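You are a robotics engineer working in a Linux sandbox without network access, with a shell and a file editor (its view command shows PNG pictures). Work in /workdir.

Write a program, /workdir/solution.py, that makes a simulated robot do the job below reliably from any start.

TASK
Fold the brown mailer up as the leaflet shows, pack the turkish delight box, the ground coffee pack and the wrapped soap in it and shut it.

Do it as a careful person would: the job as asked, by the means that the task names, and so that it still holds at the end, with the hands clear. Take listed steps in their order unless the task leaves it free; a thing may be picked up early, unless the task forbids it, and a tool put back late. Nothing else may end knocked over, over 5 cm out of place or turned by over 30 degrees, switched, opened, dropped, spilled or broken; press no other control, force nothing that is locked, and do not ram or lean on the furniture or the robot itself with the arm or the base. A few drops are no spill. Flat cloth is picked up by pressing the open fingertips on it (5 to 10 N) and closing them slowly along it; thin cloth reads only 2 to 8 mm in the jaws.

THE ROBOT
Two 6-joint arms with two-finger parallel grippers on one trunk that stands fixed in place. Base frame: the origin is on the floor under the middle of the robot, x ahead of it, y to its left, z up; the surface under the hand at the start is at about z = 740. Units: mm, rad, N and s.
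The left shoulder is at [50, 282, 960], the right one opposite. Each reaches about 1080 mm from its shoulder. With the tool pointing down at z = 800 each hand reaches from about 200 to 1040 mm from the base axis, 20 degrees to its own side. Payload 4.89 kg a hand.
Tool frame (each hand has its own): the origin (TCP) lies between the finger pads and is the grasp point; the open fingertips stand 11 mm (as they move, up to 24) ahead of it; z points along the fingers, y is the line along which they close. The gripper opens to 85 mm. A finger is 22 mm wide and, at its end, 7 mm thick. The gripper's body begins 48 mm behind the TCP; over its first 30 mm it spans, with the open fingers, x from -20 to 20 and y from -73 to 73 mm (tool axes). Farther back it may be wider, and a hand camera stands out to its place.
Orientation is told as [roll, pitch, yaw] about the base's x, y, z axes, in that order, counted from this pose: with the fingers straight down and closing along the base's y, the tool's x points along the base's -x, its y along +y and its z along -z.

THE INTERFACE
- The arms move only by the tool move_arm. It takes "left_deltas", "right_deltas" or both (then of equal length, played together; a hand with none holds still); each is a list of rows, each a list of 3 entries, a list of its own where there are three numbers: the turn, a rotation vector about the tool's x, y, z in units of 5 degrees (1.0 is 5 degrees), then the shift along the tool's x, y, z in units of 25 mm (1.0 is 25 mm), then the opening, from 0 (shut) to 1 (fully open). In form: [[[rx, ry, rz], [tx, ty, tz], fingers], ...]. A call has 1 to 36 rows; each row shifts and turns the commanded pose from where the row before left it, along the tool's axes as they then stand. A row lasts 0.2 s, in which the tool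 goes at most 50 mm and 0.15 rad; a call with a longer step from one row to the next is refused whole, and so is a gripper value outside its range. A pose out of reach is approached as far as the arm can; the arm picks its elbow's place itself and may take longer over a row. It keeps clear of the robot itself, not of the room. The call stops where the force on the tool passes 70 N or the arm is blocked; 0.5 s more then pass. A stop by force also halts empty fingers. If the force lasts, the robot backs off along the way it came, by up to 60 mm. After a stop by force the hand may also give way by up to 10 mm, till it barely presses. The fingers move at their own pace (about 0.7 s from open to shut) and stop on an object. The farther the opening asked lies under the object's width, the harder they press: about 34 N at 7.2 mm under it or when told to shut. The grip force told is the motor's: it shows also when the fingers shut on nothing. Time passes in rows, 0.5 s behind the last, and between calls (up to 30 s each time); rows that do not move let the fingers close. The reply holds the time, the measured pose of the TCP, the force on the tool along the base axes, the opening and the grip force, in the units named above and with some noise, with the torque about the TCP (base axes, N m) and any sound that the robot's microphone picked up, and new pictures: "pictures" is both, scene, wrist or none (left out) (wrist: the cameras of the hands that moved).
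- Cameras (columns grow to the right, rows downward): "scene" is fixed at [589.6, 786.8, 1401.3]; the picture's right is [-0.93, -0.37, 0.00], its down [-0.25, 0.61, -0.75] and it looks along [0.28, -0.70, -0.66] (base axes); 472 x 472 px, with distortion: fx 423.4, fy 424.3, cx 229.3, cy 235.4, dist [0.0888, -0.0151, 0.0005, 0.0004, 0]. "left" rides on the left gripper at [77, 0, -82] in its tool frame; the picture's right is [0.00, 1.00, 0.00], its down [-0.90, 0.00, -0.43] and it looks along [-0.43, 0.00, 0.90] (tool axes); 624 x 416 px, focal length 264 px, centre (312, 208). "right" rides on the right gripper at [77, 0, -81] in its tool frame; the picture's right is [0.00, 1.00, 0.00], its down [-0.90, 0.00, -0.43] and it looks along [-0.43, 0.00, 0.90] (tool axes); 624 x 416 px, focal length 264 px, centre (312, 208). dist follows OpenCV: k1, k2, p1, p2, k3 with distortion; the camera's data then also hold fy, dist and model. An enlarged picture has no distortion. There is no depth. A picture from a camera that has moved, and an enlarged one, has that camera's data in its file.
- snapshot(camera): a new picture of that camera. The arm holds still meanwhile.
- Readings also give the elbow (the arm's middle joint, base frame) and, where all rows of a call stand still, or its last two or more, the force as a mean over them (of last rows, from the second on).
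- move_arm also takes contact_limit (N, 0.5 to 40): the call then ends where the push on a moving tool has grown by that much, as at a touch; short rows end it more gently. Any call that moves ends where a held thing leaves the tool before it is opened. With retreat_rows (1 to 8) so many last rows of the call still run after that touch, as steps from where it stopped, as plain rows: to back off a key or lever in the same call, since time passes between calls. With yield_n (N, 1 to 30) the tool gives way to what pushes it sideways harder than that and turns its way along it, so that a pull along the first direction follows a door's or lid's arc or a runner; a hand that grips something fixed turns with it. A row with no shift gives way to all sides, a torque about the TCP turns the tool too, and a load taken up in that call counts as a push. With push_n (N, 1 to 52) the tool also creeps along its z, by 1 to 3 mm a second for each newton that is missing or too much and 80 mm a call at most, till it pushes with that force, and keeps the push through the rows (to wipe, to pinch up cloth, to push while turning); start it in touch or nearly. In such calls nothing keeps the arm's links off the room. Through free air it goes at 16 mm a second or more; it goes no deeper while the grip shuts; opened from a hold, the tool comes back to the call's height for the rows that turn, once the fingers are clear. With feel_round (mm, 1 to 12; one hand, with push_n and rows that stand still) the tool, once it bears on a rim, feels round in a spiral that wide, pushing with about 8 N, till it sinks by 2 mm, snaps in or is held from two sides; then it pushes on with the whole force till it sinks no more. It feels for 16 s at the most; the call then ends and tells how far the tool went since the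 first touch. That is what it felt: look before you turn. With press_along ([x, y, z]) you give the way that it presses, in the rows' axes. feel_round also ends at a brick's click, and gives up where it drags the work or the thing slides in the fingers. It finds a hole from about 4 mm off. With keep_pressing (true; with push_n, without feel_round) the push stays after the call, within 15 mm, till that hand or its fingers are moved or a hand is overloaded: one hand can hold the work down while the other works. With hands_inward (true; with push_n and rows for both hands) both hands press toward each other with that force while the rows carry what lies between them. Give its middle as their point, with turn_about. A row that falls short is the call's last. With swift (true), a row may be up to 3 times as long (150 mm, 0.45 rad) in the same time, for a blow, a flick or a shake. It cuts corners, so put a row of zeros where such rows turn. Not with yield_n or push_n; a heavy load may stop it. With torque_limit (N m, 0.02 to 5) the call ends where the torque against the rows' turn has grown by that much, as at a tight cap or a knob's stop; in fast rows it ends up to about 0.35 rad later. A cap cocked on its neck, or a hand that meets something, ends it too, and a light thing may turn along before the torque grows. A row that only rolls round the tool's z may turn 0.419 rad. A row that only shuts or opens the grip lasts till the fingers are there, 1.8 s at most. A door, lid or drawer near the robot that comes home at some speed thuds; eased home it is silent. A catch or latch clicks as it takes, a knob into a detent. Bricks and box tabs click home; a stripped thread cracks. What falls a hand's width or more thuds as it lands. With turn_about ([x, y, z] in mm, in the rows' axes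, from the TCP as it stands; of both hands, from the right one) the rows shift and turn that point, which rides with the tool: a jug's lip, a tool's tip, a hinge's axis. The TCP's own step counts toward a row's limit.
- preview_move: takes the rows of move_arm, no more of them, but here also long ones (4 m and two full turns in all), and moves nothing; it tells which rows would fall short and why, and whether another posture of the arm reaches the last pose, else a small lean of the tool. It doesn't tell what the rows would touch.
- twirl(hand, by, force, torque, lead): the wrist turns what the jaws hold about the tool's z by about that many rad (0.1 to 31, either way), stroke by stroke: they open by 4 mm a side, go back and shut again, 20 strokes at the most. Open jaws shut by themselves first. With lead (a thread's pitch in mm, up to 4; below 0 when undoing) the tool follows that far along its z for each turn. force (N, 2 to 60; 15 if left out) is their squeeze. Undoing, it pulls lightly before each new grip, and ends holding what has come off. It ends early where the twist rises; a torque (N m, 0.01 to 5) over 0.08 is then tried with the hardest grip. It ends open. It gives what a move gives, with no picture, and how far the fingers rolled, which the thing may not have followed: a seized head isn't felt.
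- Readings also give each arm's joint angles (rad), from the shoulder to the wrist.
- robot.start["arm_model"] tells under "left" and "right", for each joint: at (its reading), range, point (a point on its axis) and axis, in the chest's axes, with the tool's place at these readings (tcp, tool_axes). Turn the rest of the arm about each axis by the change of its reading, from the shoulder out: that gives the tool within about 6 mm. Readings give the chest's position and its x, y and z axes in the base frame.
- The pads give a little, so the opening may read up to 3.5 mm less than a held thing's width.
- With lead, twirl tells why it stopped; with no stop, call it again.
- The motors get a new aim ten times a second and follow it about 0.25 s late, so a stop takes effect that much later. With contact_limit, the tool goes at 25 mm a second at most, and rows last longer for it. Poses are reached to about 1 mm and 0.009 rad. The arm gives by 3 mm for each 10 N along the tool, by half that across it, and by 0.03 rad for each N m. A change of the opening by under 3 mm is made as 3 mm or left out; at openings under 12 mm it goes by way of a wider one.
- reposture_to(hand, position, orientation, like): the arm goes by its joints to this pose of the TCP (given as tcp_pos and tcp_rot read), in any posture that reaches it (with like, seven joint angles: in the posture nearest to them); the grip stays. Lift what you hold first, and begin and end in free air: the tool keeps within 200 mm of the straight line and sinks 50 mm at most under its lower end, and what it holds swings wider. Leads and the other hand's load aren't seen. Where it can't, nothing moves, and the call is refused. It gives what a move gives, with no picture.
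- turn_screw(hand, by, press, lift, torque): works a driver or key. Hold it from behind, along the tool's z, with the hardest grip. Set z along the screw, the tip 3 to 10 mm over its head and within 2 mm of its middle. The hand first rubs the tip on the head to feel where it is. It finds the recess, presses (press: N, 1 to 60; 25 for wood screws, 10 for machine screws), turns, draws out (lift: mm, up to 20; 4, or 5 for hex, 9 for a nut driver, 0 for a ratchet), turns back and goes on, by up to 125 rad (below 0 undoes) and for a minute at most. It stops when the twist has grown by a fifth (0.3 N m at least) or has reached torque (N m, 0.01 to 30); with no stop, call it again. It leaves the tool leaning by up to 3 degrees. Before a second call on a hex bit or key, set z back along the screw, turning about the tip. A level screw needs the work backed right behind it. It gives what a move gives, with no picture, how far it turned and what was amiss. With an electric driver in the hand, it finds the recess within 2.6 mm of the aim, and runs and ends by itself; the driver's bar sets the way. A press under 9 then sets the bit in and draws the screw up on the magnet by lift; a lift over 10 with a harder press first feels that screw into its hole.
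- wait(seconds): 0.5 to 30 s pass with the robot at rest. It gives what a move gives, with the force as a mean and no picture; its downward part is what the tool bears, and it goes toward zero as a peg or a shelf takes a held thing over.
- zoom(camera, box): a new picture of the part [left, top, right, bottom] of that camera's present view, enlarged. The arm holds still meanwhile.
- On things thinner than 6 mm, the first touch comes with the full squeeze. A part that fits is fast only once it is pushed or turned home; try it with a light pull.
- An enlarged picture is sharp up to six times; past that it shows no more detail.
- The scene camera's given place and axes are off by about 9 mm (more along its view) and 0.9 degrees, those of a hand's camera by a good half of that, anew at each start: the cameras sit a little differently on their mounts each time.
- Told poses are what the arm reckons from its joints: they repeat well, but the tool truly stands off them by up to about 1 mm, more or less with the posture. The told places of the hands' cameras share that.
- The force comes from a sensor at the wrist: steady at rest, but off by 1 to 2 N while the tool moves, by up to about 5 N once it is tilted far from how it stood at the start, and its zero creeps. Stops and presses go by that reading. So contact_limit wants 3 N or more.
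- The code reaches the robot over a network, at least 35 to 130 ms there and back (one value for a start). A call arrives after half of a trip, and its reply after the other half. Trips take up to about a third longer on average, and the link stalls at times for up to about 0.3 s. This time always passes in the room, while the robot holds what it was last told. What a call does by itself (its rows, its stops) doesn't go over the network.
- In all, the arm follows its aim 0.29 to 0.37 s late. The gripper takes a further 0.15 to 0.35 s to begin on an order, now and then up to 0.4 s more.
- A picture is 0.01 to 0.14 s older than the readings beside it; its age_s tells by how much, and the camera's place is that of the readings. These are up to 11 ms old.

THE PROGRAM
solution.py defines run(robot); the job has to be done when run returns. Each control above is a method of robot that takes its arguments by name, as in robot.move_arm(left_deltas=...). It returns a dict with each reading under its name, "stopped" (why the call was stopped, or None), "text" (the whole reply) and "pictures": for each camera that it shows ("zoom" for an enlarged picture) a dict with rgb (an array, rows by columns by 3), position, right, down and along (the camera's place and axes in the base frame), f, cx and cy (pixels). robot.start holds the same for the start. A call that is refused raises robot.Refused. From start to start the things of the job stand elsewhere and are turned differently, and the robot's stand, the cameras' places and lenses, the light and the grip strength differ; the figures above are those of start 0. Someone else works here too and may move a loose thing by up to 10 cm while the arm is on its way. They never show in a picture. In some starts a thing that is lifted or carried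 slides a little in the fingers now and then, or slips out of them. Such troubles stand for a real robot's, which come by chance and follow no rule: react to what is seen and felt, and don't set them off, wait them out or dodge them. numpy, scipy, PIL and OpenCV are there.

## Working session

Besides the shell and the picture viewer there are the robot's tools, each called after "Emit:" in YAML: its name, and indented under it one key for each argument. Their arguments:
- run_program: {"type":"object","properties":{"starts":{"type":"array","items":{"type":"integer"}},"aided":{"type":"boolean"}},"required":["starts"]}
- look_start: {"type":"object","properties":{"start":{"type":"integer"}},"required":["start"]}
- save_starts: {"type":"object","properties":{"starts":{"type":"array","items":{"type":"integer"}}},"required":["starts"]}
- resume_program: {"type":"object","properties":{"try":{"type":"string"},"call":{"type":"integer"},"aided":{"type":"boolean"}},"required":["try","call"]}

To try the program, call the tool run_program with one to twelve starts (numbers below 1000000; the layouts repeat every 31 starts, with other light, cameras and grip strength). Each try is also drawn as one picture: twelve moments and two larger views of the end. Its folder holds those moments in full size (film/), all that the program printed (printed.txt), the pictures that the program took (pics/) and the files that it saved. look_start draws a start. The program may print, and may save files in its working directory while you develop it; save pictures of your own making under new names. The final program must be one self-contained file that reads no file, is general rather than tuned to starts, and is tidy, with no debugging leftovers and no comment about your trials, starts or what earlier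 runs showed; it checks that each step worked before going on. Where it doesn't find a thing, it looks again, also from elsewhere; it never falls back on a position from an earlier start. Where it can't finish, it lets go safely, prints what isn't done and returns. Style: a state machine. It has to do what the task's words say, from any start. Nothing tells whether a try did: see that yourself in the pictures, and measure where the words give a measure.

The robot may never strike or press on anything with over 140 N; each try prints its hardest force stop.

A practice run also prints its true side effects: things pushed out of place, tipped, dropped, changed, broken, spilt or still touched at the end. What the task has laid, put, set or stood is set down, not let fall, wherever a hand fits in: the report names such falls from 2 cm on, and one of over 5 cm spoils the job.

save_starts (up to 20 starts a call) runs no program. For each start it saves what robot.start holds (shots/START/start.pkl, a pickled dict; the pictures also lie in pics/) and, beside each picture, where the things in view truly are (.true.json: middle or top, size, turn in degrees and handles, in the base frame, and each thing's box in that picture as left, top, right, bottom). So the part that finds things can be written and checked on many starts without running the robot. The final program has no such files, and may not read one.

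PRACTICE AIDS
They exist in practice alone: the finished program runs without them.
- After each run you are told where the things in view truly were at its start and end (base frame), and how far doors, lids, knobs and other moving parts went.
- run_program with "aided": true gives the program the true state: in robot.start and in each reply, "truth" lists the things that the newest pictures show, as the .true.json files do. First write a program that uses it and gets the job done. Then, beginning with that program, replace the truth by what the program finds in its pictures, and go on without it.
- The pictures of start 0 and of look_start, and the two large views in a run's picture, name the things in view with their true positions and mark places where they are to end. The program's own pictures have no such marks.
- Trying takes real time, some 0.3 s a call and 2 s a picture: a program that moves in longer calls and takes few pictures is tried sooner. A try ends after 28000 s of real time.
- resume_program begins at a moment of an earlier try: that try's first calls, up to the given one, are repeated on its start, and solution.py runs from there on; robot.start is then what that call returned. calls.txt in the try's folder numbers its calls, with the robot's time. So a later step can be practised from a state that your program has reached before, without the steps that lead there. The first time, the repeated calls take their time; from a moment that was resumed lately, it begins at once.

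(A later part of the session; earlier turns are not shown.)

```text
195.1 lock_side:189 | l.pada/LOW:13 l.padb/LIW:15
197.8 seat_side:197 | l.padb/LWT:8 l.pada/LWT:34
198.9 seat_side:198 | l.pada/LWT:11
== roll_sides=sideL 200s (737.1,309.2,-0.0) th-0.1 FW=90 BW=89 LID=3 LFE=90 LBE=90 LOW=90 LWT=93 LIW=86 LLW=6 RFE=90 RBE=90 ROW=90 RWT=90 RIW=89 RLW=7 State.PACK
213.2 pick:295 | r.pada/delight:19 r.padb/delight:19
213.7 pick:298 | r.pada/delight:19 r.padb/delight:19
216.4 lay:306 | r.pada/delight:19 r.padb/delight:19
218.7 lay:309 | r.pada/delight:19 r.padb/delight:19 right REACH:1.03
219.8 lay:310 | right REACH:1.03 r.pada/delight:19 r.padb/delight:19
221.9 lay:314 | right REACH:1.03 r.pada/delight:6 r.padb/delight:6
223.2 look:65 | right REACH:0.99
== pack=p1 223s (737.1,309.3,-0.0) th-0.1 FW=91 BW=90 LID=3 LFE=90 LBE=90 LOW=90 LWT=92 LIW=88 LLW=6 RFE=90 RBE=90 ROW=90 RWT=90 RIW=90 RLW=7 State.PACK
244.6 pick:295 | r.pada/coffee:18 r.padb/coffee:18
245.1 pick:298 | r.pada/coffee:19 r.padb/coffee:18
246.4 lay:306 | r.pada/coffee:18 r.padb/coffee:18
248.5 lay:309 | r.pada/coffee:19 r.padb/coffee:18 right REACH:0.99
249.6 lay:310 | r.pada/coffee:18 r.padb/coffee:18
251.7 lay:314 | r.pada/coffee:6 r.padb/coffee:6 r.follb/RIW:2 r.carriera/delight:1
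== pack=p2 253s (741.0,227.2,-0.0) th0.0 FW=91 BW=91 LID=3 LFE=90 LBE=90 LOW=90 LWT=90 LIW=89 LLW=6 RFE=90 RBE=90 ROW=90 RWT=89 RIW=90 RLW=7 State.PACK
259.8 pick:295 | r.pada/soap:19 r.padb/soap:19
260.3 pick:298 | r.pada/soap:19 r.padb/soap:19
261.6 lay:306 | r.pada/soap:19 r.padb/soap:19
263.7 lay:309 | r.pada/soap:19 r.padb/soap:19
264.8 lay:310 | r.pada/soap:19 r.padb/soap:19
266.9 lay:314 | r.pada/soap:6 r.padb/soap:6
== pack=p3 268s (741.0,227.2,-0.0) th0.0 FW=91 BW=91 LID=3 LFE=90 LBE=90 LOW=90 LWT=90 LIW=89 LLW=6 RFE=90 RBE=90 ROW=90 RWT=89 RIW=91 RLW=7 State.CREASE_TUCK
281.1 push_tuck:207 | l.padb/TF:3 l.pada/TF:5
283.4 push_tuck:208 | l.pada/TF:3 
== crease_tuck 285s (731.8,220.7,-0.0) th5.2 FW=92 BW=87 TF=63 LFE=90 LBE=90 LOW=90 LWT=90 LIW=90 LLW=6 RFE=90 RBE=90 ROW=90 RWT=89 RIW=91 RLW=13 State.SHUT
303.8 take_lid:225 | r.pada/TF:3 l.linkb/TF:2
306.3 leave_wing:218 | r.pada/TF:1 r.padb/LID:1
309.6 press_lid:234 | r.padb/LID:1 r.pada/TF:2 l.padb/BW:3 l.pada/BW:1
311.1 press_lid:239 | l.pada/BW:1 l.padb/BW:1 r.padb/LID:3 r.pada/TF:2
312.2 press_lid:239 | l.pada/BW:1 l.padb/BW:1 r.padb/LID:5 r.pada/TF:4
313.7 press_lid:239 | l.pada/BW:1 l.padb/BW:2 r.pada/TF:5 r.padb/LID:6
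316.0 press_lid:239 | l.pada/BW:1 l.padb/BW:1 r.padb/LID:9
== shut 323s (730.6,221.1,-0.0) th5.5 FW=86 BW=92 LID=90 TF=89 LFE=90 LBE=90 LOW=90 LWT=89 LIW=91 LLW=88 RFE=90 RBE=90 ROW=90 RWT=89 RIW=92 RLW=88 State.DONE
delight[ 3.1 49.4 12.5] -174 coffee[ 27.4 -29.3 11.5] -84 soap[-21.6 -28.2 11.5] -84

== survey 16s (751.0,225.0,-0.0) th36.0 State.RAISE_BACK
== raise_back 61s (637.0,235.3,0.0) th0.1 BW=35 State.STAND_BACK
== stand_back 79s (636.4,236.4,-0.0) th0.8 BW=103 LID=4 LBE=-41 RBE=-41 State.STAND_FRONT
== stand_front 106s (641.2,236.4,-0.0) th2.0 FW=102 BW=102 LID=3 LFE=-41 LBE=-40 RFE=-41 RBE=-40 State.FOLD_EARS
== fold_ears=earsL 132s (637.1,234.8,-0.0) th-0.1 FW=90 BW=92 LID=3 LFE=88 LBE=88 RFE=-40 RBE=-39 State.FOLD_EARS
== fold_ears=earsR 161s (637.2,235.0,-0.0) th0.0 FW=90 BW=92 LID=3 LFE=86 LBE=87 RFE=88 RBE=89 State.ROLL_SIDES
== roll_sides=sideR 179s (637.0,237.5,0.8) th-0.1 FW=90 BW=91 LID=3 LFE=85 LBE=86 LOW=2 RFE=90 RBE=90 ROW=90 RWT=93 RIW=87 RLW=8 State.ROLL_SIDES
199.2 curl_side:174 | l.carrierb/LIW:20 l.padb/LIW:6 l.pada/LOW:3
201.9 lock_side:186 | l.padb/LIW:3 l.pada/LOW:9
203.0 lock_side:186 | l.pada/LOW:12 l.padb/LIW:11
204.1 lock_side:186 | l.pada/LOW:9 l.padb/LIW:11
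204.8 lock_side:187 | l.pada/LOW:33 l.padb/LIW:35
205.9 lock_side:189 | l.pada/LOW:13 l.padb/LIW:15
== roll_sides=sideL 211s (637.1,237.1,-0.0) th-0.1 FW=90 BW=89 LID=3 LFE=90 LBE=90 LOW=90 LWT=93 LIW=86 LLW=6 RFE=90 RBE=90 ROW=90 RWT=90 RIW=89 RLW=8 State.PACK
== pack=p1 234s (637.1,237.1,-0.0) th-0.1 FW=91 BW=90 LID=3 LFE=90 LBE=90 LOW=90 LWT=92 LIW=88 LLW=6 RFE=90 RBE=90 ROW=90 RWT=89 RIW=90 RLW=8 State.PACK
== pack=p2 264s (640.9,130.2,-0.0) th0.0 FW=91 BW=91 LID=3 LFE=90 LBE=90 LOW=90 LWT=90 LIW=89 LLW=6 RFE=90 RBE=90 ROW=90 RWT=89 RIW=91 RLW=8 State.PACK
== pack=p3 279s (640.9,130.2,-0.0) th0.0 FW=91 BW=91 LID=3 LFE=90 LBE=90 LOW=90 LWT=90 LIW=89 LLW=6 RFE=90 RBE=90 ROW=90 RWT=89 RIW=91 RLW=8 State.CREASE_TUCK
== crease_tuck 296s (631.0,122.9,-0.0) th5.8 FW=92 BW=87 TF=64 LFE=90 LBE=90 LOW=90 LWT=90 LIW=90 LLW=6 RFE=90 RBE=90 ROW=90 RWT=88 RIW=91 RLW=14 State.SHUT
== shut 334s (629.8,123.3,-0.0) th6.1 FW=86 BW=92 LID=90 TF=89 LFE=90 LBE=90 LOW=90 LWT=89 LIW=91 LLW=88 RFE=90 RBE=90 ROW=90 RWT=88 RIW=92 RLW=88 State.DONE
```

```bash
cd /workdir; ls; ls src dev; wc -l src/*.py; cat src/a_geom.py src/b_arms.py
```

```text
__pycache__
dev
m.png
m_left.png
m_right.png
m_scene.png
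pics
runs
shots
solution.py
src
start0
dev:
aid.py
d_job_old.py
f.sh
harness.py
lib0.py
lib1.py
mk.sh
mont.py
r15.py
r16.py
r17.py
r18.py
r19.py
r20.py
rep.py
s.py
s1.py
t0.py
t1.py
top.py
v.py

src:
a_geom.py
b_arms.py
c1_model.py
c2_view.py
c3_find.py
d_job.py
e_states.py
  117 src/a_geom.py
  123 src/b_arms.py
  107 src/c1_model.py
   57 src/c2_view.py
  120 src/c3_find.py
  243 src/d_job.py
  340 src/e_states.py
 1107 total
import re
from collections import Counter, namedtuple
from enum import Enum, auto

import cv2
import numpy as np
from scipy import ndimage
from scipy.optimize import minimize
from scipy.spatial.transform import Rotation

TABLE = 740.0
LEFT, RIGHT = 1, -1
HAND = {LEFT: "left", RIGHT: "right"}
DOWN = np.diag([-1.0, 1.0, -1.0])


# ---------------------------------------------------------------- geometry

def vec(*values):
    return np.array(values, float)


def sin(degrees):
    return np.sin(np.radians(degrees))


def cos(degrees):
    return np.cos(np.radians(degrees))


def about(axis, degrees):
    return cv2.Rodrigues(np.radians(degrees) * vec(*axis))[0]


def rx(degrees):
    return about((1, 0, 0), degrees)


def ry(degrees):
    return about((0, 1, 0), degrees)


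def rz(degrees):
    return about((0, 0, 1), degrees)


def tool(yaw=0, back=0, left=0):
    """Tool axes: fingers down, turned by yaw, leaned to the back (+x), then to the left (+y)."""
    return rx(-left) @ ry(back) @ rz(yaw) @ DOWN


def ramp(value, knots, levels):
    return float(np.interp(value, knots, levels))


def tip_ahead(width):
    """How far the fingertips stand ahead of the TCP at this opening."""
    return np.sqrt(57.5 ** 2 - (37 - (85 - width) / 2) ** 2) - 33


class Way(namedtuple("Way", "tip axes width rows", defaults=(None, None, None))):
    """A waypoint: the middle between the fingertips, the tool's axes and the opening."""

    def shifted(self, *offset):
        return self._replace(tip=self.tip + vec(*offset), rows=None)

    def backed(self, distance):
        return self.shifted(*(-distance * self.axes[:, 2]))

    def opened(self, width, rows=None):
        return self._replace(width=width, rows=rows)

    def turned(self, turn, pivot):
        return Way(pivot + turn @ (self.tip - pivot), turn @ self.axes, self.width)


def touching(point, normal, axes, width=0):
    """The waypoint at which the shut fingertips just touch a face at this point."""
    corner = vec(11, 7 + width / 2, 0) * np.clip(-axes.T @ normal / 0.15, -1, 1)
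    return Way(point - axes @ corner, axes, width)


class Frame(namedtuple("Frame", "x y yaw")):
    """A frame on the table. The mailer's has x towards the lid and y along the front wall."""

    @property
    def origin(self):
        return vec(self.x, self.y, TABLE)

    def point(self, *local):
        return self.origin + rz(self.yaw) @ vec(*local)

    def points(self, local):
        return self.origin + local @ rz(self.yaw).T

    def local(self, point):
        return (point - self.origin) @ rz(self.yaw)

    def child(self, x, y, yaw=0):
        return Frame(*self.point(x, y, 0)[:2], self.yaw + yaw)

    def near(self, other, distance, turn):
        return np.linalg.norm(self.origin - other.origin) < distance and abs(self.yaw - other.yaw) < turn

    def way(self, way):
        return way._replace(tip=self.point(*way.tip), axes=rz(self.yaw) @ way.axes)

    def local_way(self, way):
        return Way(self.local(way.tip), rz(-self.yaw) @ way.axes, way.width)


ROOM = Frame(0.0, 0.0, 0.0)


class Trouble(Exception):
    """A step did not work."""


# ---------------------------------------------------------------- arms

Hold = namedtuple("Hold", "name least")


class Arms:
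    """Moves the fingertips of both hands along waypoints."""

    def __init__(self, robot):
        self.robot = robot
        self.reply = robot.start
        self.aim = {}
        for side in HAND:
            self.aim[side] = self.measured(side, 0 if self.grip(side) > 5 else min(85, self.width(side)))
        self.held = {}
        self.heard = ""

    def reading(self, side, name):
        return self.reply[f"{HAND[side]}_{name}"]

    def width(self, side):
        return self.reading(side, "grip_width")

    def grip(self, side):
        return self.reading(side, "finger_force")

    def force(self, side):
        return vec(*self.reading(side, "wrist_force"))

    def measured(self, side, width=None):
        width = self.aim[side].width if width is None else width
        axes = Rotation.from_euler("xyz", self.reading(side, "tcp_rot")).as_matrix() @ DOWN
        return Way(vec(*self.reading(side, "tcp_pos")) + axes[:, 2] * tip_ahead(width), axes, width)

    def where(self, side, frame=ROOM):
        return frame.local_way(self.aim[side])

    @staticmethod
    def spread(start, ways, step):
        """One waypoint for each row of a move."""
        rows = []
        for way in ways:
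            turn = Rotation.from_matrix(start.axes.T @ way.axes).as_rotvec()
            shift = way.tip - start.tip
            count = way.rows or int(np.ceil(max(1, np.linalg.norm(shift) / step - 0.01, np.linalg.norm(turn) / 0.14,
                                                abs(way.width - start.width) / 30)))
            for share in np.arange(1, count + 1) / count:
                rows.append(Way(start.tip + share * shift, start.axes @ Rotation.from_rotvec(share * turn).as_matrix(),
                                start.width + share * (way.width - start.width)))
            start = way
        return rows

    @staticmethod
    def deltas(start, rows):
        out = []
        for row in rows:
            turn = Rotation.from_matrix(start.axes.T @ row.axes).as_rotvec()
            shift = row.tip - row.axes[:, 2] * tip_ahead(row.width) - start.tip + start.axes[:, 2] * tip_ahead(start.width)
            out.append([(np.degrees(turn) / 5).tolist(), (start.axes.T @ shift / 25).tolist(), float(np.clip(row.width / 85, 0, 1))])
            start = row
        return out

    def go(self, frame, paths, step=44, **options):
        """Runs the paths {side: waypoints} together. Tells whether a touch ended them."""
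        rows = {side: self.spread(self.aim[side], [frame.way(way) for way in ways], step) for side, ways in paths.items()}
        count = max(map(len, rows.values()))
        rows = {side: path + path[-1:] * (count - len(path)) for side, path in rows.items()}
        done = 0
        while done < count:
            chunk = {side: path[done:done + 36] for side, path in rows.items()}
            deltas = {f"{HAND[side]}_deltas": self.deltas(self.aim[side], path) for side, path in chunk.items()}
            self.reply = self.robot.move_arm(**deltas, **options)
            self.heard += self.reply["text"]
            self.aim.update({side: path[-1] for side, path in chunk.items()})
            why, short = self.reply["stopped"], "out of reach" in self.reply["text"]
            found = re.search(r"stopped in row (\d+)", why or "")
            row = int(found.group(1)) if found else 36
            if why or short:
                for side in HAND if why else chunk:
                    self.aim[side] = self.measured(side, chunk[side][:row][-1].width if side in chunk else None)
            self.check_holds()
            done += row
            if why and "held thing left" in why:
                if done >= count:
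                    self.go(ROOM, {side: [ROOM.local_way(path[-1])] for side, path in rows.items()})
            elif why and "contact_limit" in options:
                return True
            elif why or short:
                raise Trouble(why or "a pose is out of reach")
        return False

    def take(self, side, name, least, most):
        """Notes that a hand holds a thing, if the jaws stand at its width."""
        if not (least <= self.width(side) <= most and self.grip(side) > 3):
            raise Trouble(f"the {HAND[side]} hand missed the {name}")
        self.held[side] = Hold(name, least)

    def holds(self, side, name):
        return side in self.held and self.held[side].name == name

    def check_holds(self):
        for side, hold in list(self.held.items()):
            if self.width(side) < hold.least or self.grip(side) < 3:
                del self.held[side]
                raise Trouble(f"the {hold.name} slipped out of the {HAND[side]} hand")

    def press(self, side, force):
        """Presses straight down with the fingertips and keeps pressing, with no sideways strain."""
        options = dict(push_n=force, keep_pressing=True, press_along=(self.aim[side].axes.T @ vec(0, 0, -1)).tolist())
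        self.go(ROOM, {side: [self.where(side)._replace(rows=6)]}, **options)
        strain = self.force(side) * vec(1, 1, 0)
        if np.linalg.norm(strain) > 0.15 * force:
            eased = self.where(side).shifted(*(0.3 * strain))
            self.go(ROOM, {side: [eased._replace(rows=2), eased._replace(rows=2)]}, **options)
        if self.force(side)[2] < 0.6 * force:
            raise Trouble("the fingertips do not bear on the card")

    def unpress(self, side, height=35):
        lifted = self.where(side).shifted(0, 0, height)
        self.go(ROOM, {side: [lifted._replace(rows=3), lifted]})
        self.aim[side] = self.measured(side)
```

```bash
cd /workdir; cat src/c1_model.py src/c2_view.py src/c3_find.py
```

```text
# ---------------------------------------------------------------- the mailer's shape

Panel = namedtuple("Panel", "parent hinge axis outline")


def oblong(x0, x1, y0, y1):
    return [(x0, y0), (x1, y0), (x1, y1), (x0, y1)]


def mailer_panels():
    """The panels as they lie in the flat blank. Each folds up about the hinge to its parent."""
    tuck = [(243.5, 84), (288, 80), (297, 76), (300, 68)]
    ear = [(3, 0), (3, 56), (42, 56), (55, 36), (61, 0)]
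    wing = [(126, 87.3), (128, 103), (135, 114), (150, 127), (176, 143), (216, 143), (238, 87.3)]
    panels = {
        "base": Panel(None, (0, 0), (0, 1, 0), oblong(-61.5, 61.5, -98.2, 98.2)),
        "front": Panel("base", (-61.5, 0), (0, 1, 0), oblong(-124.3, -61.5, -95, 95)),
        "back": Panel("base", (61.5, 0), (0, -1, 0), oblong(61.5, 124.6, -95, 95)),
        "lid": Panel("back", (124.6, 0), (0, -1, 0), oblong(124.6, 243.5, -87.3, 87.3)),
        "tuck": Panel("lid", (243.5, 0), (0, -1, 0), tuck + [(x, -y) for x, y in tuck[::-1]]),
    }
    for side in HAND:
        for name, parent, hinge, outline in (
                ("front ear", "front", 95, [(-61.5 - height, 95 + depth) for height, depth in ear]),
                ("back ear", "back", 95, [(61.5 + height, 95 + depth) for height, depth in ear]),
                ("outer", "base", 98.2, oblong(-63.5, 63.5, 98.2, 161.4)),
                ("top", ("outer", side), 161.4, oblong(-59.5, 59.5, 161.4, 168)),
                ("inner", ("top", side), 168, [(-59.5, 168), (59.5, 168), (57, 228.5), (-57, 228.5)]),
                ("wing", "lid", 87.3, wing)):
            panels[name, side] = Panel(parent, (0, hinge * side), (side, 0, 0), [(x, y * side) for x, y in outline])
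    return panels


PANELS = mailer_panels()


def along_outline(outline, spacing):
    """Points round a polygon at z = 0, and its direction at each."""
    corners = np.c_[np.array(outline, float), np.zeros(len(outline))]
    points, directions = [], []
    for start, end in zip(corners, np.roll(corners, -1, 0)):
        length = np.linalg.norm(end - start)
        count = int(round(length / spacing))
        points += [start + (end - start) * (step + 0.5) / count for step in range(count)]
        directions += [(end - start) / length] * count
    return np.array(points), np.array(directions)


RIMS = {name: along_outline(panel.outline, 5) for name, panel in PANELS.items()}


def placed_panels(folds):
    """The turn and the shift of each panel in the mailer's frame, at these angles of the creases."""
    placed = {None: (np.eye(3), vec(0, 0, 1.5))}
    for name, panel in PANELS.items():
        turn, shift = placed[panel.parent]
        fold, hinge = about(panel.axis, folds.get(name, 0)), vec(*panel.hinge, 0)
        placed[name] = (turn @ fold, shift + turn @ (hinge - fold @ hinge))
    del placed[None]
    return placed


def hidden(points, eye, placed):
    """Which of the points lie behind a panel, seen from the eye."""
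    covered = np.zeros(len(points), bool)
    for name, (turn, shift) in placed.items():
        far, near = (points - shift) @ turn, (eye - shift) @ turn
        behind = np.flatnonzero(far[:, 2] * np.sign(near[2]) < -2)
        crossing = near[:2] + (far[behind, :2] - near[:2]) * near[2] / (near[2] - far[behind, 2:])
        corners = np.array(PANELS[name].outline, float)
        sides = np.roll(corners, -1, 0) - corners
        leftward = sides[:, 0] * (crossing[:, 1:] - corners[:, 1]) - sides[:, 1] * (crossing[:, :1] - corners[:, 0])
        covered[behind[(leftward > 0).all(1) | (leftward < 0).all(1)]] = True
    return covered


def mailer_edges(folds, eye):
    """Points on the edges and creases that can be seen from the eye, and their directions."""
    placed = placed_panels(folds)
    points, directions = [], []
    for name, (turn, shift) in placed.items():
        rim = RIMS[name][0] @ turn.T + shift
        facing = (eye - rim) @ turn[:, 2] / np.linalg.norm(eye - rim, axis=1)
        points.append(rim + 1.5 * facing[:, None] * turn[:, 2])
        directions.append(RIMS[name][1] @ turn.T)
    points, directions = np.vstack(points), np.vstack(directions)
    seen = ~hidden(points, eye, placed)
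    return points[seen], directions[seen]


# ---------------------------------------------------------------- the goods

Good = namedtuple("Good", "name depth span height colour")
DELIGHT = Good("turkish delight box", 85, 52, 22, (0.28, 0.17))
COFFEE = Good("ground coffee pack", 45, 70, 20, (0.33, -0.18))
SOAP = Good("wrapped soap", 42, 60, 20, (-0.2, -0.35))
GOODS = (DELIGHT, COFFEE, SOAP)
CARD_COLOUR = vec(0.11, -0.2)
TRAY_HALF, TRAY_RIM, TRAY_FLOOR = 127, 13, 4


def good_edges(good, floor, eye):
    """Points on the edges of a good that can be seen from the eye, and their directions."""
    rim, directions = along_outline(oblong(-good.depth / 2, good.depth / 2, -good.span / 2, good.span / 2), 3)
    facing = ((eye - rim) * np.cross(directions, (0, 0, 1))).sum(1) > 0
    return np.vstack([rim + vec(0, 0, floor + good.height), rim[facing] + vec(0, 0, floor)]), np.vstack([directions, directions[facing]])

# ---------------------------------------------------------------- pictures

class View:
    """A hand camera's picture, with a map of its edges for each of several directions."""

    DIRECTIONS = 12
    FINE, MEDIUM, COARSE = (1.3, 5), (2.2, 7), (3.5, 11)

    def __init__(self, picture, mount=np.zeros(6)):
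        self.picture, self.rgb = picture, picture["rgb"]
        self.remount(mount)
        light = cv2.GaussianBlur(np.log(self.rgb.astype(np.float32) + 10), (0, 0), 1.0)
        x, y, xx, xy, yy = (cv2.Sobel(light, cv2.CV_32F, *order, scale=scale) for order, scale in (
            ((1, 0), 1 / 8), ((0, 1), 1 / 8), ((2, 0), 1 / 2), ((1, 1), 1 / 2), ((0, 2), 1 / 2)))
        energy = []
        for angle in np.arange(self.DIRECTIONS) * 180 / self.DIRECTIONS:
            u, v = float(-sin(angle)), float(cos(angle))
            energy.append(((u * x + v * y) ** 2 + (u * u * xx + 2 * u * v * xy + v * v * yy) ** 2).mean(2))
        energy = np.array(energy)
        self.slopes = energy / (energy + 3 * np.roll(energy, self.DIRECTIONS // 2, 0) + 0.025 ** 2)
        self.maps = {}

    def remount(self, mount):
        """Corrects the told place by the camera's offset on its mount: a shift in mm and a turn in mrad."""
        told = np.array([self.picture[name] for name in ("right", "down", "along")], float)
        self.eye = vec(*self.picture["position"]) + mount[:3] @ told
        self.axes = cv2.Rodrigues(mount[3:] / 1000)[0] @ told

    def project(self, points):
        seen = (points - self.eye) @ self.axes.T
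        scale = self.picture["f"] / np.maximum(seen[..., 2], 1)
        return self.picture["cx"] + scale * seen[..., 0], self.picture["cy"] + scale * seen[..., 1]

    def ground(self, column, row, height):
        """The point at this height over the table that a pixel shows."""
        ray = vec(column - self.picture["cx"], row - self.picture["cy"], self.picture["f"]) @ self.axes
        return self.eye + ray * (TABLE + height - self.eye[2]) / min(ray[2], -1e-3)

    def sample(self, image, points):
        column, row = self.project(points)
        return ndimage.map_coordinates(image, [row, column], order=1, cval=np.nan)

    def colours(self):
        """The logarithms of red and of blue over green."""
        light = np.log(cv2.GaussianBlur(self.rgb.astype(np.float32), (0, 0), 1.5) + 3)
        return light[..., ::2] - light[..., 1:2]

    def evidence(self, points, directions, blur=FINE):
        """How well the picture shows an edge of that direction at each point; about 0 where there is none."""
        if blur not in self.maps:
            maps = [cv2.GaussianBlur(slope, (0, 0), blur[0]) - cv2.GaussianBlur(slope, (0, 0), blur[1]) for slope in self.slopes]
            self.maps[blur] = np.array(maps + maps[:1])
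        column, row = self.project(points)
        next_column, next_row = self.project(points + directions)
        angle = np.arctan2(next_row - row, next_column - column) % np.pi * self.DIRECTIONS / np.pi
        return ndimage.map_coordinates(self.maps[blur], [angle, row, column], order=int(points.ndim == 2))

# ---------------------------------------------------------------- finding things

Sighting = namedtuple("Sighting", "frame folds score")


def climb(score, start, scale):
    """The values near the start at which the score is highest."""
    start, scale = vec(*start), vec(*scale)
    options = dict(xtol=0.03, ftol=1e-4)
    return start + scale * minimize(lambda step: -score(start + scale * step), np.zeros(len(start)), method="Powell", options=options).x


def shown(view, edges, frame, blur=View.FINE):
    points, directions = edges
    return view.evidence(frame.points(points), directions @ rz(frame.yaw).T, blur)


def best_frame(view, edges_from, guess, reach, turn, step):
    """Searches round the guess for the frame in which the edges fit the picture best, and tells how well."""
    edges = edges_from(guess.local(view.eye))
    points, directions = (part[::len(part) // 300 + 1] for part in edges)
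    shifts = np.arange(-(reach // step), reach // step + 1) * step
    yaw_step = np.degrees(step / np.percentile(np.linalg.norm(points[:, :2], axis=1), 75))
    yaws = guess.yaw + np.arange(-(turn // yaw_step), turn // yaw_step + 1) * yaw_step
    origins = guess.origin + np.array([[(x, y, 0) for y in shifts] for x in shifts])
    scores = np.array([view.evidence(origins[:, :, None] + points @ rz(yaw).T, directions @ rz(yaw).T, View.COARSE).sum(2) for yaw in yaws])
    peaks = np.argwhere(scores == ndimage.maximum_filter(scores, 3))
    found = []
    for yaw, x, y in sorted(peaks, key=lambda peak: -scores[tuple(peak)])[:5]:
        frame = Frame(*origins[x, y, :2], yaws[yaw])
        edges = edges_from(frame.local(view.eye))
        for blur in (View.MEDIUM, View.FINE):
            frame = Frame(*climb(lambda values: shown(view, edges, Frame(*values), blur).sum(), frame, (1, 1, yaw_step / step)))
        found.append((shown(view, edges, frame).mean(), frame))
    return max(found)


def find_mailer(view, guess, folds, unsure, reach, turn):
    """The mailer's frame, and the angles of the creases that are unsure: {name: (least, most)}."""
    def fit(frame, angles, blur):
        return shown(view, mailer_edges({**folds, **angles}, frame.local(view.eye)), frame, blur)
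    frame = best_frame(view, lambda eye: mailer_edges(folds, eye), guess, reach, turn, 6)[1]
    angles = {name: folds.get(name, 0) for name in unsure}
    for name, (least, most) in unsure.items():
        angles[name] = max(np.arange(least, most + 1, 2.0), key=lambda angle: fit(frame, {**angles, name: angle}, View.MEDIUM).sum())
    values = climb(lambda trial: fit(Frame(*trial[:3]), dict(zip(unsure, trial[3:])), View.FINE).sum(),
                   (*frame, *angles.values()), (1, 1, 0.4, *np.ones(len(unsure))))
    frame, angles = Frame(*values[:3]), dict(zip(unsure, values[3:]))
    return Sighting(frame, {**folds, **angles}, fit(frame, angles, View.FINE).mean())


def calibrate(views, settled, frame):
    """Finds how a camera sits on its mount from its views of the flat blank, helped by views of a known camera."""
    edges = {view: mailer_edges({}, frame.local(view.eye)) for view in views + settled}
    spread = vec(5, 5, 5, 8, 8, 8)

    def score(values, blur):
        for view in views:
            view.remount(values[3:])
        return sum(shown(view, edges[view], Frame(*values[:3]), blur).sum() for view in edges) - np.sum((values[3:] / spread) ** 2) / 4
    values = vec(*frame, *np.zeros(6))
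    for blur in (View.COARSE, View.MEDIUM, View.FINE):
        values = climb(lambda trial: score(trial, blur), values, (1, 1, 0.3, 1, 1, 1, 3, 3, 3))
    score(values, View.FINE)
    frame = Frame(*values[:3])
    return values[3:], frame, min(shown(view, edges[view], frame).mean() for view in edges)


def white_balance(view, blank):
    """The colour that a white thing has in this camera, told from the colour of the blank's base."""
    spots = blank.points(np.array([(x, y, 3) for x in range(-45, 46, 10) for y in range(-80, 81, 10)]))
    return vec(*(np.nanmedian(view.sample(colour, spots)) for colour in np.moveaxis(view.colours(), 2, 0))) - CARD_COLOUR


def find_table(views, blank):
    """A frame on the table's front edge, where the grey floor gives way to wood."""
    along = np.array([(0, y, 0) for y in np.arange(-450, 451, 6.0) + blank.y])
    warmths = [(view, np.subtract(*np.moveaxis(view.colours(), 2, 0))) for view in views]

    def contrast(values, gap):
        line = Frame(values[0], 0, values[1])
        return sum(np.nansum(np.clip(view.sample(warmth, line.points(along + vec(gap, 0, 0)))
                                     - view.sample(warmth, line.points(along - vec(gap, 0, 0))), -0.15, 0.15)) for view, warmth in warmths)
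    rough = max(((x, yaw) for x in np.arange(blank.x - 330, blank.x, 5) for yaw in np.arange(-9, 10, 1.5)), key=lambda values: contrast(values, 7))
    x, yaw = climb(lambda values: contrast(values, 1.5), climb(lambda values: contrast(values, 4), rough, (1, 0.2)), (1, 0.2))
    return Frame(x, 0, yaw) if contrast((x, yaw), 7) > 6 else None


def find_good(view, white, good, floor_at):
    """The good's frame, whose y lies along its span: a patch of its colour with the edges of its shape."""
    offset = view.colours() - white - good.colour
    like = (np.linalg.norm(offset, axis=2) < 0.55 * np.linalg.norm(good.colour - CARD_COLOUR) + 0.03).astype(np.float32)
    count, _, stats, middles = cv2.connectedComponentsWithStats((cv2.blur(like, (7, 7)) > 0.5).astype(np.uint8))
    face = np.array([(x * good.depth, y * good.span, good.height) for x in np.linspace(-0.4, 0.4, 7) for y in np.linspace(-0.4, 0.4, 7)])
    found = []
    for patch in range(1, count):
        middle = view.ground(*middles[patch], good.height)
        floor = floor_at(middle)
        area = stats[patch, cv2.CC_STAT_AREA] * (np.linalg.norm(middle - view.eye) / view.picture["f"]) ** 2
        if floor is not None and 0.2 < area / (good.depth * good.span) < 4:
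            score, frame = best_frame(view, lambda eye: good_edges(good, floor, eye), Frame(*middle[:2], 20), 18, 90, 3)
            filled = np.nan_to_num(view.sample(like, frame.points(face + vec(0, 0, floor)))).mean()
            if filled > 0.4:
                found.append((score, frame))
    return max(found, default=(0, None))


def find_tray(view, white, table):
    """The tray's frame: a bright, colourless square on the table."""
    cells = np.array([[(x, y, 10) for y in np.arange(-600, 400, 4.0)] for x in np.arange(4, 440, 4.0)])
    tint = view.sample(np.linalg.norm(view.colours() - white, axis=2), table.points(cells))
    light = view.sample(view.rgb.mean(2), table.points(cells))
    pale = ndimage.binary_opening((tint < 0.075) & (light > 0.7 * np.nanpercentile(light, 90)), iterations=2)
    patches, count = ndimage.label(pale)
    for patch in range(1, count + 1):
        middle, size, yaw = cv2.minAreaRect(cells[patches == patch][:, :2].astype(np.float32))
        if np.abs(vec(*size) - 2 * TRAY_HALF).max() < 30:
            return table.child(*middle, (yaw + 45) % 90 - 45)
    return None
```

```bash
cd /workdir; cat src/d_job.py
```

```text
# ---------------------------------------------------------------- the moves, in the mailer's frame

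FRONT, BACK = -1, 1
EAR = {FRONT: "front ear", BACK: "back ear"}
LID_HINGE = vec(63, 0, 64.5)
FLAT_GRIP = Way(vec(-95, -15, 1.5), ry(-90) @ tool(90, 0, -35), 0)
FLAT_READY = Way(vec(-170, -130, 150), tool(45, -30, -15), 40)
Berth = namedtuple("Berth", "x y roll pitch")
BERTHS = {DELIGHT: Berth(4, 50, 15, 0), COFFEE: Berth(28, -30, -8, -3), SOAP: Berth(-21, -29, -5, 7)}


def parked(side):
    return Way(vec(-50, 200 * side, 175), tool(0, -10, 25 * side), 85)


def lookout(side):
    return Way(vec(-38, 70 * side, 225), tool(0, -10, 12 * side), 85)


def wall_grip(side):
    return Way(vec(-61.5, 42 * side, 27), tool(-90 * side, 0, 28 * side), 0)


def wing_grip(side, wing, lid):
    grip = Way(LID_HINGE + vec(0, 122 * side, 70), tool(-90 * side, 0, 30 * side), 0)
    return grip.turned(rz(wing * side), LID_HINGE + vec(0, 87.3 * side, 0)).turned(ry(-lid), LID_HINGE)


def wall_push(end, angle, radius, y, axes):
    """The fingertips on the outer face of the front or the back wall."""
    along, normal = vec(end * cos(angle), 0, sin(angle)), vec(end * sin(angle), 0, -cos(angle))
    return touching(vec(end * 61.5, y, 1.5) + radius * along + 1.5 * normal, normal, axes)


def inner_face(side, outer, inner):
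    """The point that is pushed on the inner wall, by the directions of the outer and the inner wall."""
    top = min(outer + 90, inner)
    y, z = (vec(98.2, 1.5) + 63.2 * vec(cos(outer), sin(outer)) + 6.6 * vec(cos(top), sin(top))
            + 46 * vec(cos(inner), sin(inner)) + 1.5 * vec(sin(inner), -cos(inner)))
    return vec(0, y * side, z)


def straddle(lid, tuck, on_lid, on_tuck, wider=0):
    """One fingertip on the lid and one on the tuck flap, so far from the crease between them."""
    back = LID_HINGE + ry(-lid) @ vec(1.5, -5, 118.9 - on_lid)
    front = LID_HINGE + ry(-lid) @ (vec(0, -5, 118.9) + ry(-tuck) @ vec(1.5, 0, on_tuck))
    turn = ry(np.degrees(np.arctan2(front[2] - back[2], back[0] - front[0])))
    return Way((back + front) / 2 + turn @ vec(wider / 2, 9, 5), turn @ tool(90, 0, -32), np.linalg.norm(back - front) + wider)


class Moves:
    """What the hands do to the mailer, which stands in the frame `box`."""

    def __init__(self, robot):
        self.arms = Arms(robot)
        self.box = None

    def go(self, paths, **options):
        return self.arms.go(self.box, paths, **options)

    def here(self, side):
        return self.arms.where(side, self.box)

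    def park(self, *sides):
        paths = {side: [parked(side)] for side in sides if np.linalg.norm(self.here(side).tip - parked(side).tip) > 12}
        if paths:
            self.go(paths)

    def pinch(self, side, name, way, opening):
        """Takes a panel between the pads, and the mailer lines up with them."""
        ready = way.opened(opening)
        self.go({side: [ready.backed(75), ready.backed(45)]})
        if self.go({side: [ready]}, step=5, contact_limit=12):
            raise Trouble(f"the fingers met something on their way to the {name}")
        self.go({side: [way.opened(8, 4), way.opened(0), way.opened(0, 2)]})
        self.arms.take(side, name, 1.2, 5)

    def let_go(self, side):
        if self.arms.held.pop(side, None):
            way = self.here(side).opened(36, 2)
            self.go({side: [way, way.opened(36).backed(60), way.shifted(0, 110 * side, 110)]})
        self.park(side)

    def drag(self, goal):
        """Slides the blank with two fingertips. They slip a little, so they go somewhat too far."""
        down = Way(vec(15, 0, -2), tool(0, -10), 85)
        shift, turn = 1.15 * (self.box.local(goal.point(*down.tip)) - down.tip), 1.15 * (goal.yaw - self.box.yaw)
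        end = down.turned(rz(turn), down.tip).shifted(*shift)
        rows = int(max(np.linalg.norm(shift) / 10, abs(turn) / 4)) + 1
        self.go({LEFT: [down.shifted(0, 0, 35), down.shifted(0, 0, 10), down._replace(rows=2)]})
        self.go({LEFT: [end._replace(rows=rows), end.shifted(0, 0, 12), end.shifted(0, 0, 22), end.shifted(0, 0, 60)]})

    def slide(self, side, goal):
        """Brings the held mailer to another place."""
        grip, self.box = self.here(side), goal
        self.go({side: [grip]}, step=12)

    def bend_back_wall(self):
        """Lifts the base by the front wall while the left hand pins the back wall down."""
        def swing(angles):
            self.go({RIGHT: [grip.turned(ry(angle), vec(61.5, 0, 1.5)) for angle in angles]})
        grip = self.here(RIGHT)
        pin = touching(vec(108, 55, 3), vec(0, 0, 1), tool(-90, 18, 10))
        self.go({LEFT: [pin.shifted(0, 0, 80), pin.shifted(0, 0, 8), pin.shifted(0, 0, -3.5)._replace(rows=3)]})
        swing([*range(7, 85, 7), *range(77, 34, -7)])
        self.go({LEFT: [pin.shifted(0, 0, 25), pin.shifted(0, 170, 60)]})
        swing(range(28, -1, -7))

    def flatten(self, side, end, y, axes):
        """Presses a wall over as far as it goes, so that it springs back to upright."""
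        low = wall_push(end, 160, 54, y, axes)
        for height in (11, 7, 3):
            low = low._replace(tip=vec(*low.tip[:2], height))
            self.go({side: [low._replace(rows=4), low._replace(rows=10)]})
            if self.box.local(self.arms.measured(side).tip)[2] < 22:
                break
        self.go({side: [wall_push(end, 140, 56, y, axes)._replace(rows=3)]})

    def push_back_wall(self):
        def arc(angle, radius=120, y=118):
            axes = tool(0, ramp(angle, (30, 90), (-15, 8)), ramp(y, (10, 118), (8, ramp(angle, (90, 135), (60, 30)))))
            return wall_push(BACK, angle, radius, y, axes)
        inward = [arc(135, 120, 60), arc(138, 105, 10), arc(140, 56, 10)]
        self.go({LEFT: [Way(vec(30, 215, 140), arc(17).axes, 0), arc(17).shifted(-30, 50, 50), arc(17).shifted(-10, 45, 0), arc(17)]})
        self.go({LEFT: [arc(angle) for angle in range(27, 136, 9)] + inward})
        self.flatten(LEFT, BACK, 10, inward[-1].axes)
        self.go({LEFT: inward[1::-1] + [arc(angle) for angle in range(135, 89, -15)] + [arc(90).shifted(0, 90, 0)]})

    def hold_side_down(self):
        way = touching(vec(8, 196, 4), vec(0, 0, 1), tool(-90, 0, 20))._replace(width=70)
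        self.go({LEFT: [way.shifted(0, 0, 70), way.shifted(0, 0, 12), way._replace(rows=2)]})
        self.arms.press(LEFT, 32)

    def bend_front_wall(self):
        grip = self.here(RIGHT)
        swing = [grip.turned(ry(angle), vec(-61.5, 0, 1.5)) for angle in [*range(8, 105, 8), *range(96, 55, -8)]]
        self.go({RIGHT: swing})
        del self.arms.held[RIGHT]
        self.go({RIGHT: [swing[-1].opened(30, 2), swing[-1].opened(30).backed(55)]})

    def push_front_wall(self):
        def arc(angle):
            return wall_push(FRONT, angle, ramp(angle, (90, 140), (48, 56)), -25, tool(90, ramp(angle, (60, 140), (-60, -16)), -22))
        self.go({RIGHT: [arc(25).backed(30), arc(35)] + [arc(angle) for angle in range(50, 141, 10)]})
        self.flatten(RIGHT, FRONT, -25, arc(140).axes)
        self.go({RIGHT: [arc(angle) for angle in range(125, 79, -15)] + [arc(80).shifted(-10, 0, 60)]})

    def push_ear(self, side, end):
        def arc(angle):
            along, normal = vec(-end * sin(angle), side * cos(angle), 0), vec(end * cos(angle), side * sin(angle), 0)
            if end == BACK:
                height, axes = 20, tool(0, ramp(angle, (20, 70), (0, -14)), 53 * side)
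            else:
                height, axes = 28, tool(0, ramp(angle, (90, 160), (-15, -4)), side * ramp(angle, (90, 160), (25, 10)))
            way = touching(vec(end * 61.5, 95 * side, 0) + 41 * along + 1.5 * normal, normal, axes)
            return way._replace(tip=vec(*way.tip[:2], height))
        start = arc(0).shifted(58 * end, -6 * side, 0)
        self.go({side: [start.backed(85), start]})
        self.go({side: [arc(angle) for angle in range(0, 166, 15)] + [arc(165)._replace(rows=2)]})
        self.go({side: [arc(150).backed(5), arc(140).backed(40), arc(135).backed(150)]})

    def curl_side(self, side):
        """The other hand tips the mailer so that a finger gets under the side, lifts it and curls it over the ears."""
        def curl(outer, inner, lean, width, pad):
            axes = tool(0, -15, lean * side)
            return Way(inner_face(side, outer, inner) + side * axes[:, 1] * (width / 2 + pad), axes, width)
        grip = self.here(-side)
        tilted = [grip.turned(rx(angle * side), vec(0, -99 * side, 0)) for angle in (7, 14)]
        under = Way(vec(0, 205 * side, 36), tool(0, -15, 50 * side), 0)
        self.go({-side: tilted, side: [under.shifted(0, 60 * side, 60), under.shifted(0, 45 * side, 4)]})
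        self.go({side: [under]})
        self.go({-side: [tilted[0], grip], side: [curl(26, 26, 50, 0, 7)]})
        self.go({side: [curl(40, 40, 48, 0, 7), curl(60, 60, 45, 0, 7), curl(78, 80, 42, 0, 7), curl(90, 105, 40, 20, 7),
                        curl(90, 130, 36, 50, 7), curl(90, 155, 32, 64, 4), curl(90, 172, 30, 62, 0)]}, step=20)

    def lock_side(self, side):
        """Squeezes the inner wall to the outer one. The inner finger rises, so that the tabs ride over the floor."""
        def clamp(inner):
            lean = ramp(inner, (195, 243, 270), (30, -6, 2))
            axes, point = tool(0, -15, lean * side), inner_face(side, 90, inner)
            point[2] = max(point[2], ramp(inner, (243, 270), (24, 26)))
            width = (100 - abs(point[1])) / cos(lean)
            return Way(point + side * axes[:, 1] * width / 2, axes, width, 2)
        for angles in ((185, 200, 215, 225, 235, 243), (250, 257), (263, 270)):
            self.go({side: [clamp(inner) for inner in angles]})
        self.go({side: [clamp(270).opened(0, 2)]})
        thickness = self.arms.width(side)
        self.go({side: [clamp(270).opened(30, 2), clamp(270).opened(30).backed(60)]})
        if not 6 < thickness < 12:
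            raise Trouble(f"the {HAND[side]} inner wall does not lie against the outer one")

    def seat_side(self, side):
        """Presses on the wall's top, so that the tabs click into their slots."""
        top = touching(vec(0, 94 * side, 66), vec(0, 0, 1), tool(0, -15))
        pressed = top.shifted(0, 0, -13)
        self.go({side: [top.shifted(0, 0, 12)._replace(rows=3), top, pressed._replace(rows=5), pressed._replace(rows=3)]})
        self.go({side: [top.shifted(0, 0, 25), top.shifted(-40, 90 * side, 70)]})

    def push_tuck(self):
        def arc(angle):
            turn = ry(3 - angle)
            point = LID_HINGE + ry(3) @ vec(0, -68, 118.9) + turn @ vec(1.5, 0, 44)
            return touching(point, turn @ vec(1, 0, 0), tool(0, ramp(angle, (0, 120), (8, -12)), 20))
        start = arc(0).shifted(25, 0, 0)
        self.go({LEFT: [Way(vec(0, 150, 280), start.axes, 0), start.shifted(0, 0, 55), start]})
        self.go({LEFT: [arc(angle) for angle in range(0, 121, 12)], RIGHT: [wing_grip(RIGHT, 8, -3)]})
        self.go({LEFT: [arc(angle) for angle in range(105, 59, -15)] + [arc(60).shifted(-10, 0, 35), arc(60).shifted(-10, 190, 35)]})

    def enter_wings(self, wings):
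        """Both hands turn the wings in, from these angles, and tip the lid till the wings are between the side walls."""
        self.go({side: [wing_grip(side, angle, -3) for angle in np.linspace(wings[side], 96, 13)] for side in HAND})
        self.go({side: [wing_grip(side, 96, angle) for angle in range(0, 46, 5)] for side in HAND})

    def leave_wing(self, side):
        last = wing_grip(side, 88, 45)
        del self.arms.held[side]
        self.go({side: [last, last.opened(24, 2), last.opened(24).backed(55), Way(vec(-80, 190 * side, 170), tool(0, -30, 15 * side), 24)]})

    def take_lid(self):
        """The right hand takes the lid over, so that it cannot spring back and draw the wings out."""
        first = straddle(43, 62, 22, 37, 20)
        self.leave_wing(RIGHT)
        self.go({RIGHT: [first.shifted(-10, -130, 45), first.shifted(0, 0, 35), first.shifted(0, 0, 14)]})
        self.go({RIGHT: [first, straddle(44, 66, 22, 37)]}, step=10)
        self.leave_wing(LEFT)

    def press_lid(self):
        """With the left hand behind the box, the right bends the tuck flap in and brings the lid down."""
        def push(lid, slope, width):
            back = LID_HINGE + ry(-lid) @ vec(1.5, -5, 71)
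            return Way(back + ry(slope) @ vec(-width / 2, 9, 5), ry(slope) @ tool(90, 0, -32), width)
        stop = Way(vec(72.5, 15, 36), tool(0, 28, 20), 85)
        self.go({LEFT: [Way(vec(50, 200, 90), stop.axes, 85), stop.shifted(14, 150, 10), stop.shifted(12, 0, 3), stop]})
        for path in ([straddle(47, 75, 24, 37), straddle(54, 80, 32, 36)],
                     [straddle(54, 95, 42, 34), straddle(54, 105, 46, 33), straddle(54, 113, 48, 32)],
                     [straddle(62, 112, 48, 32), straddle(70, 106, 48, 32)],
                     [push(70, -12, 62), push(71, -5, 75), push(74, 2, 75), push(93, 2, 75)]):
            if self.go({RIGHT: path}, step=5, contact_limit=18):
                break
        end = self.here(RIGHT)
        self.go({RIGHT: [end.shifted(-5, 0, 50), end.shifted(0, -150, 120)],
                 LEFT: [stop.shifted(12, 0, 5), stop.shifted(14, 150, 10), Way(vec(50, 200, 90), stop.axes, 85)]})
```

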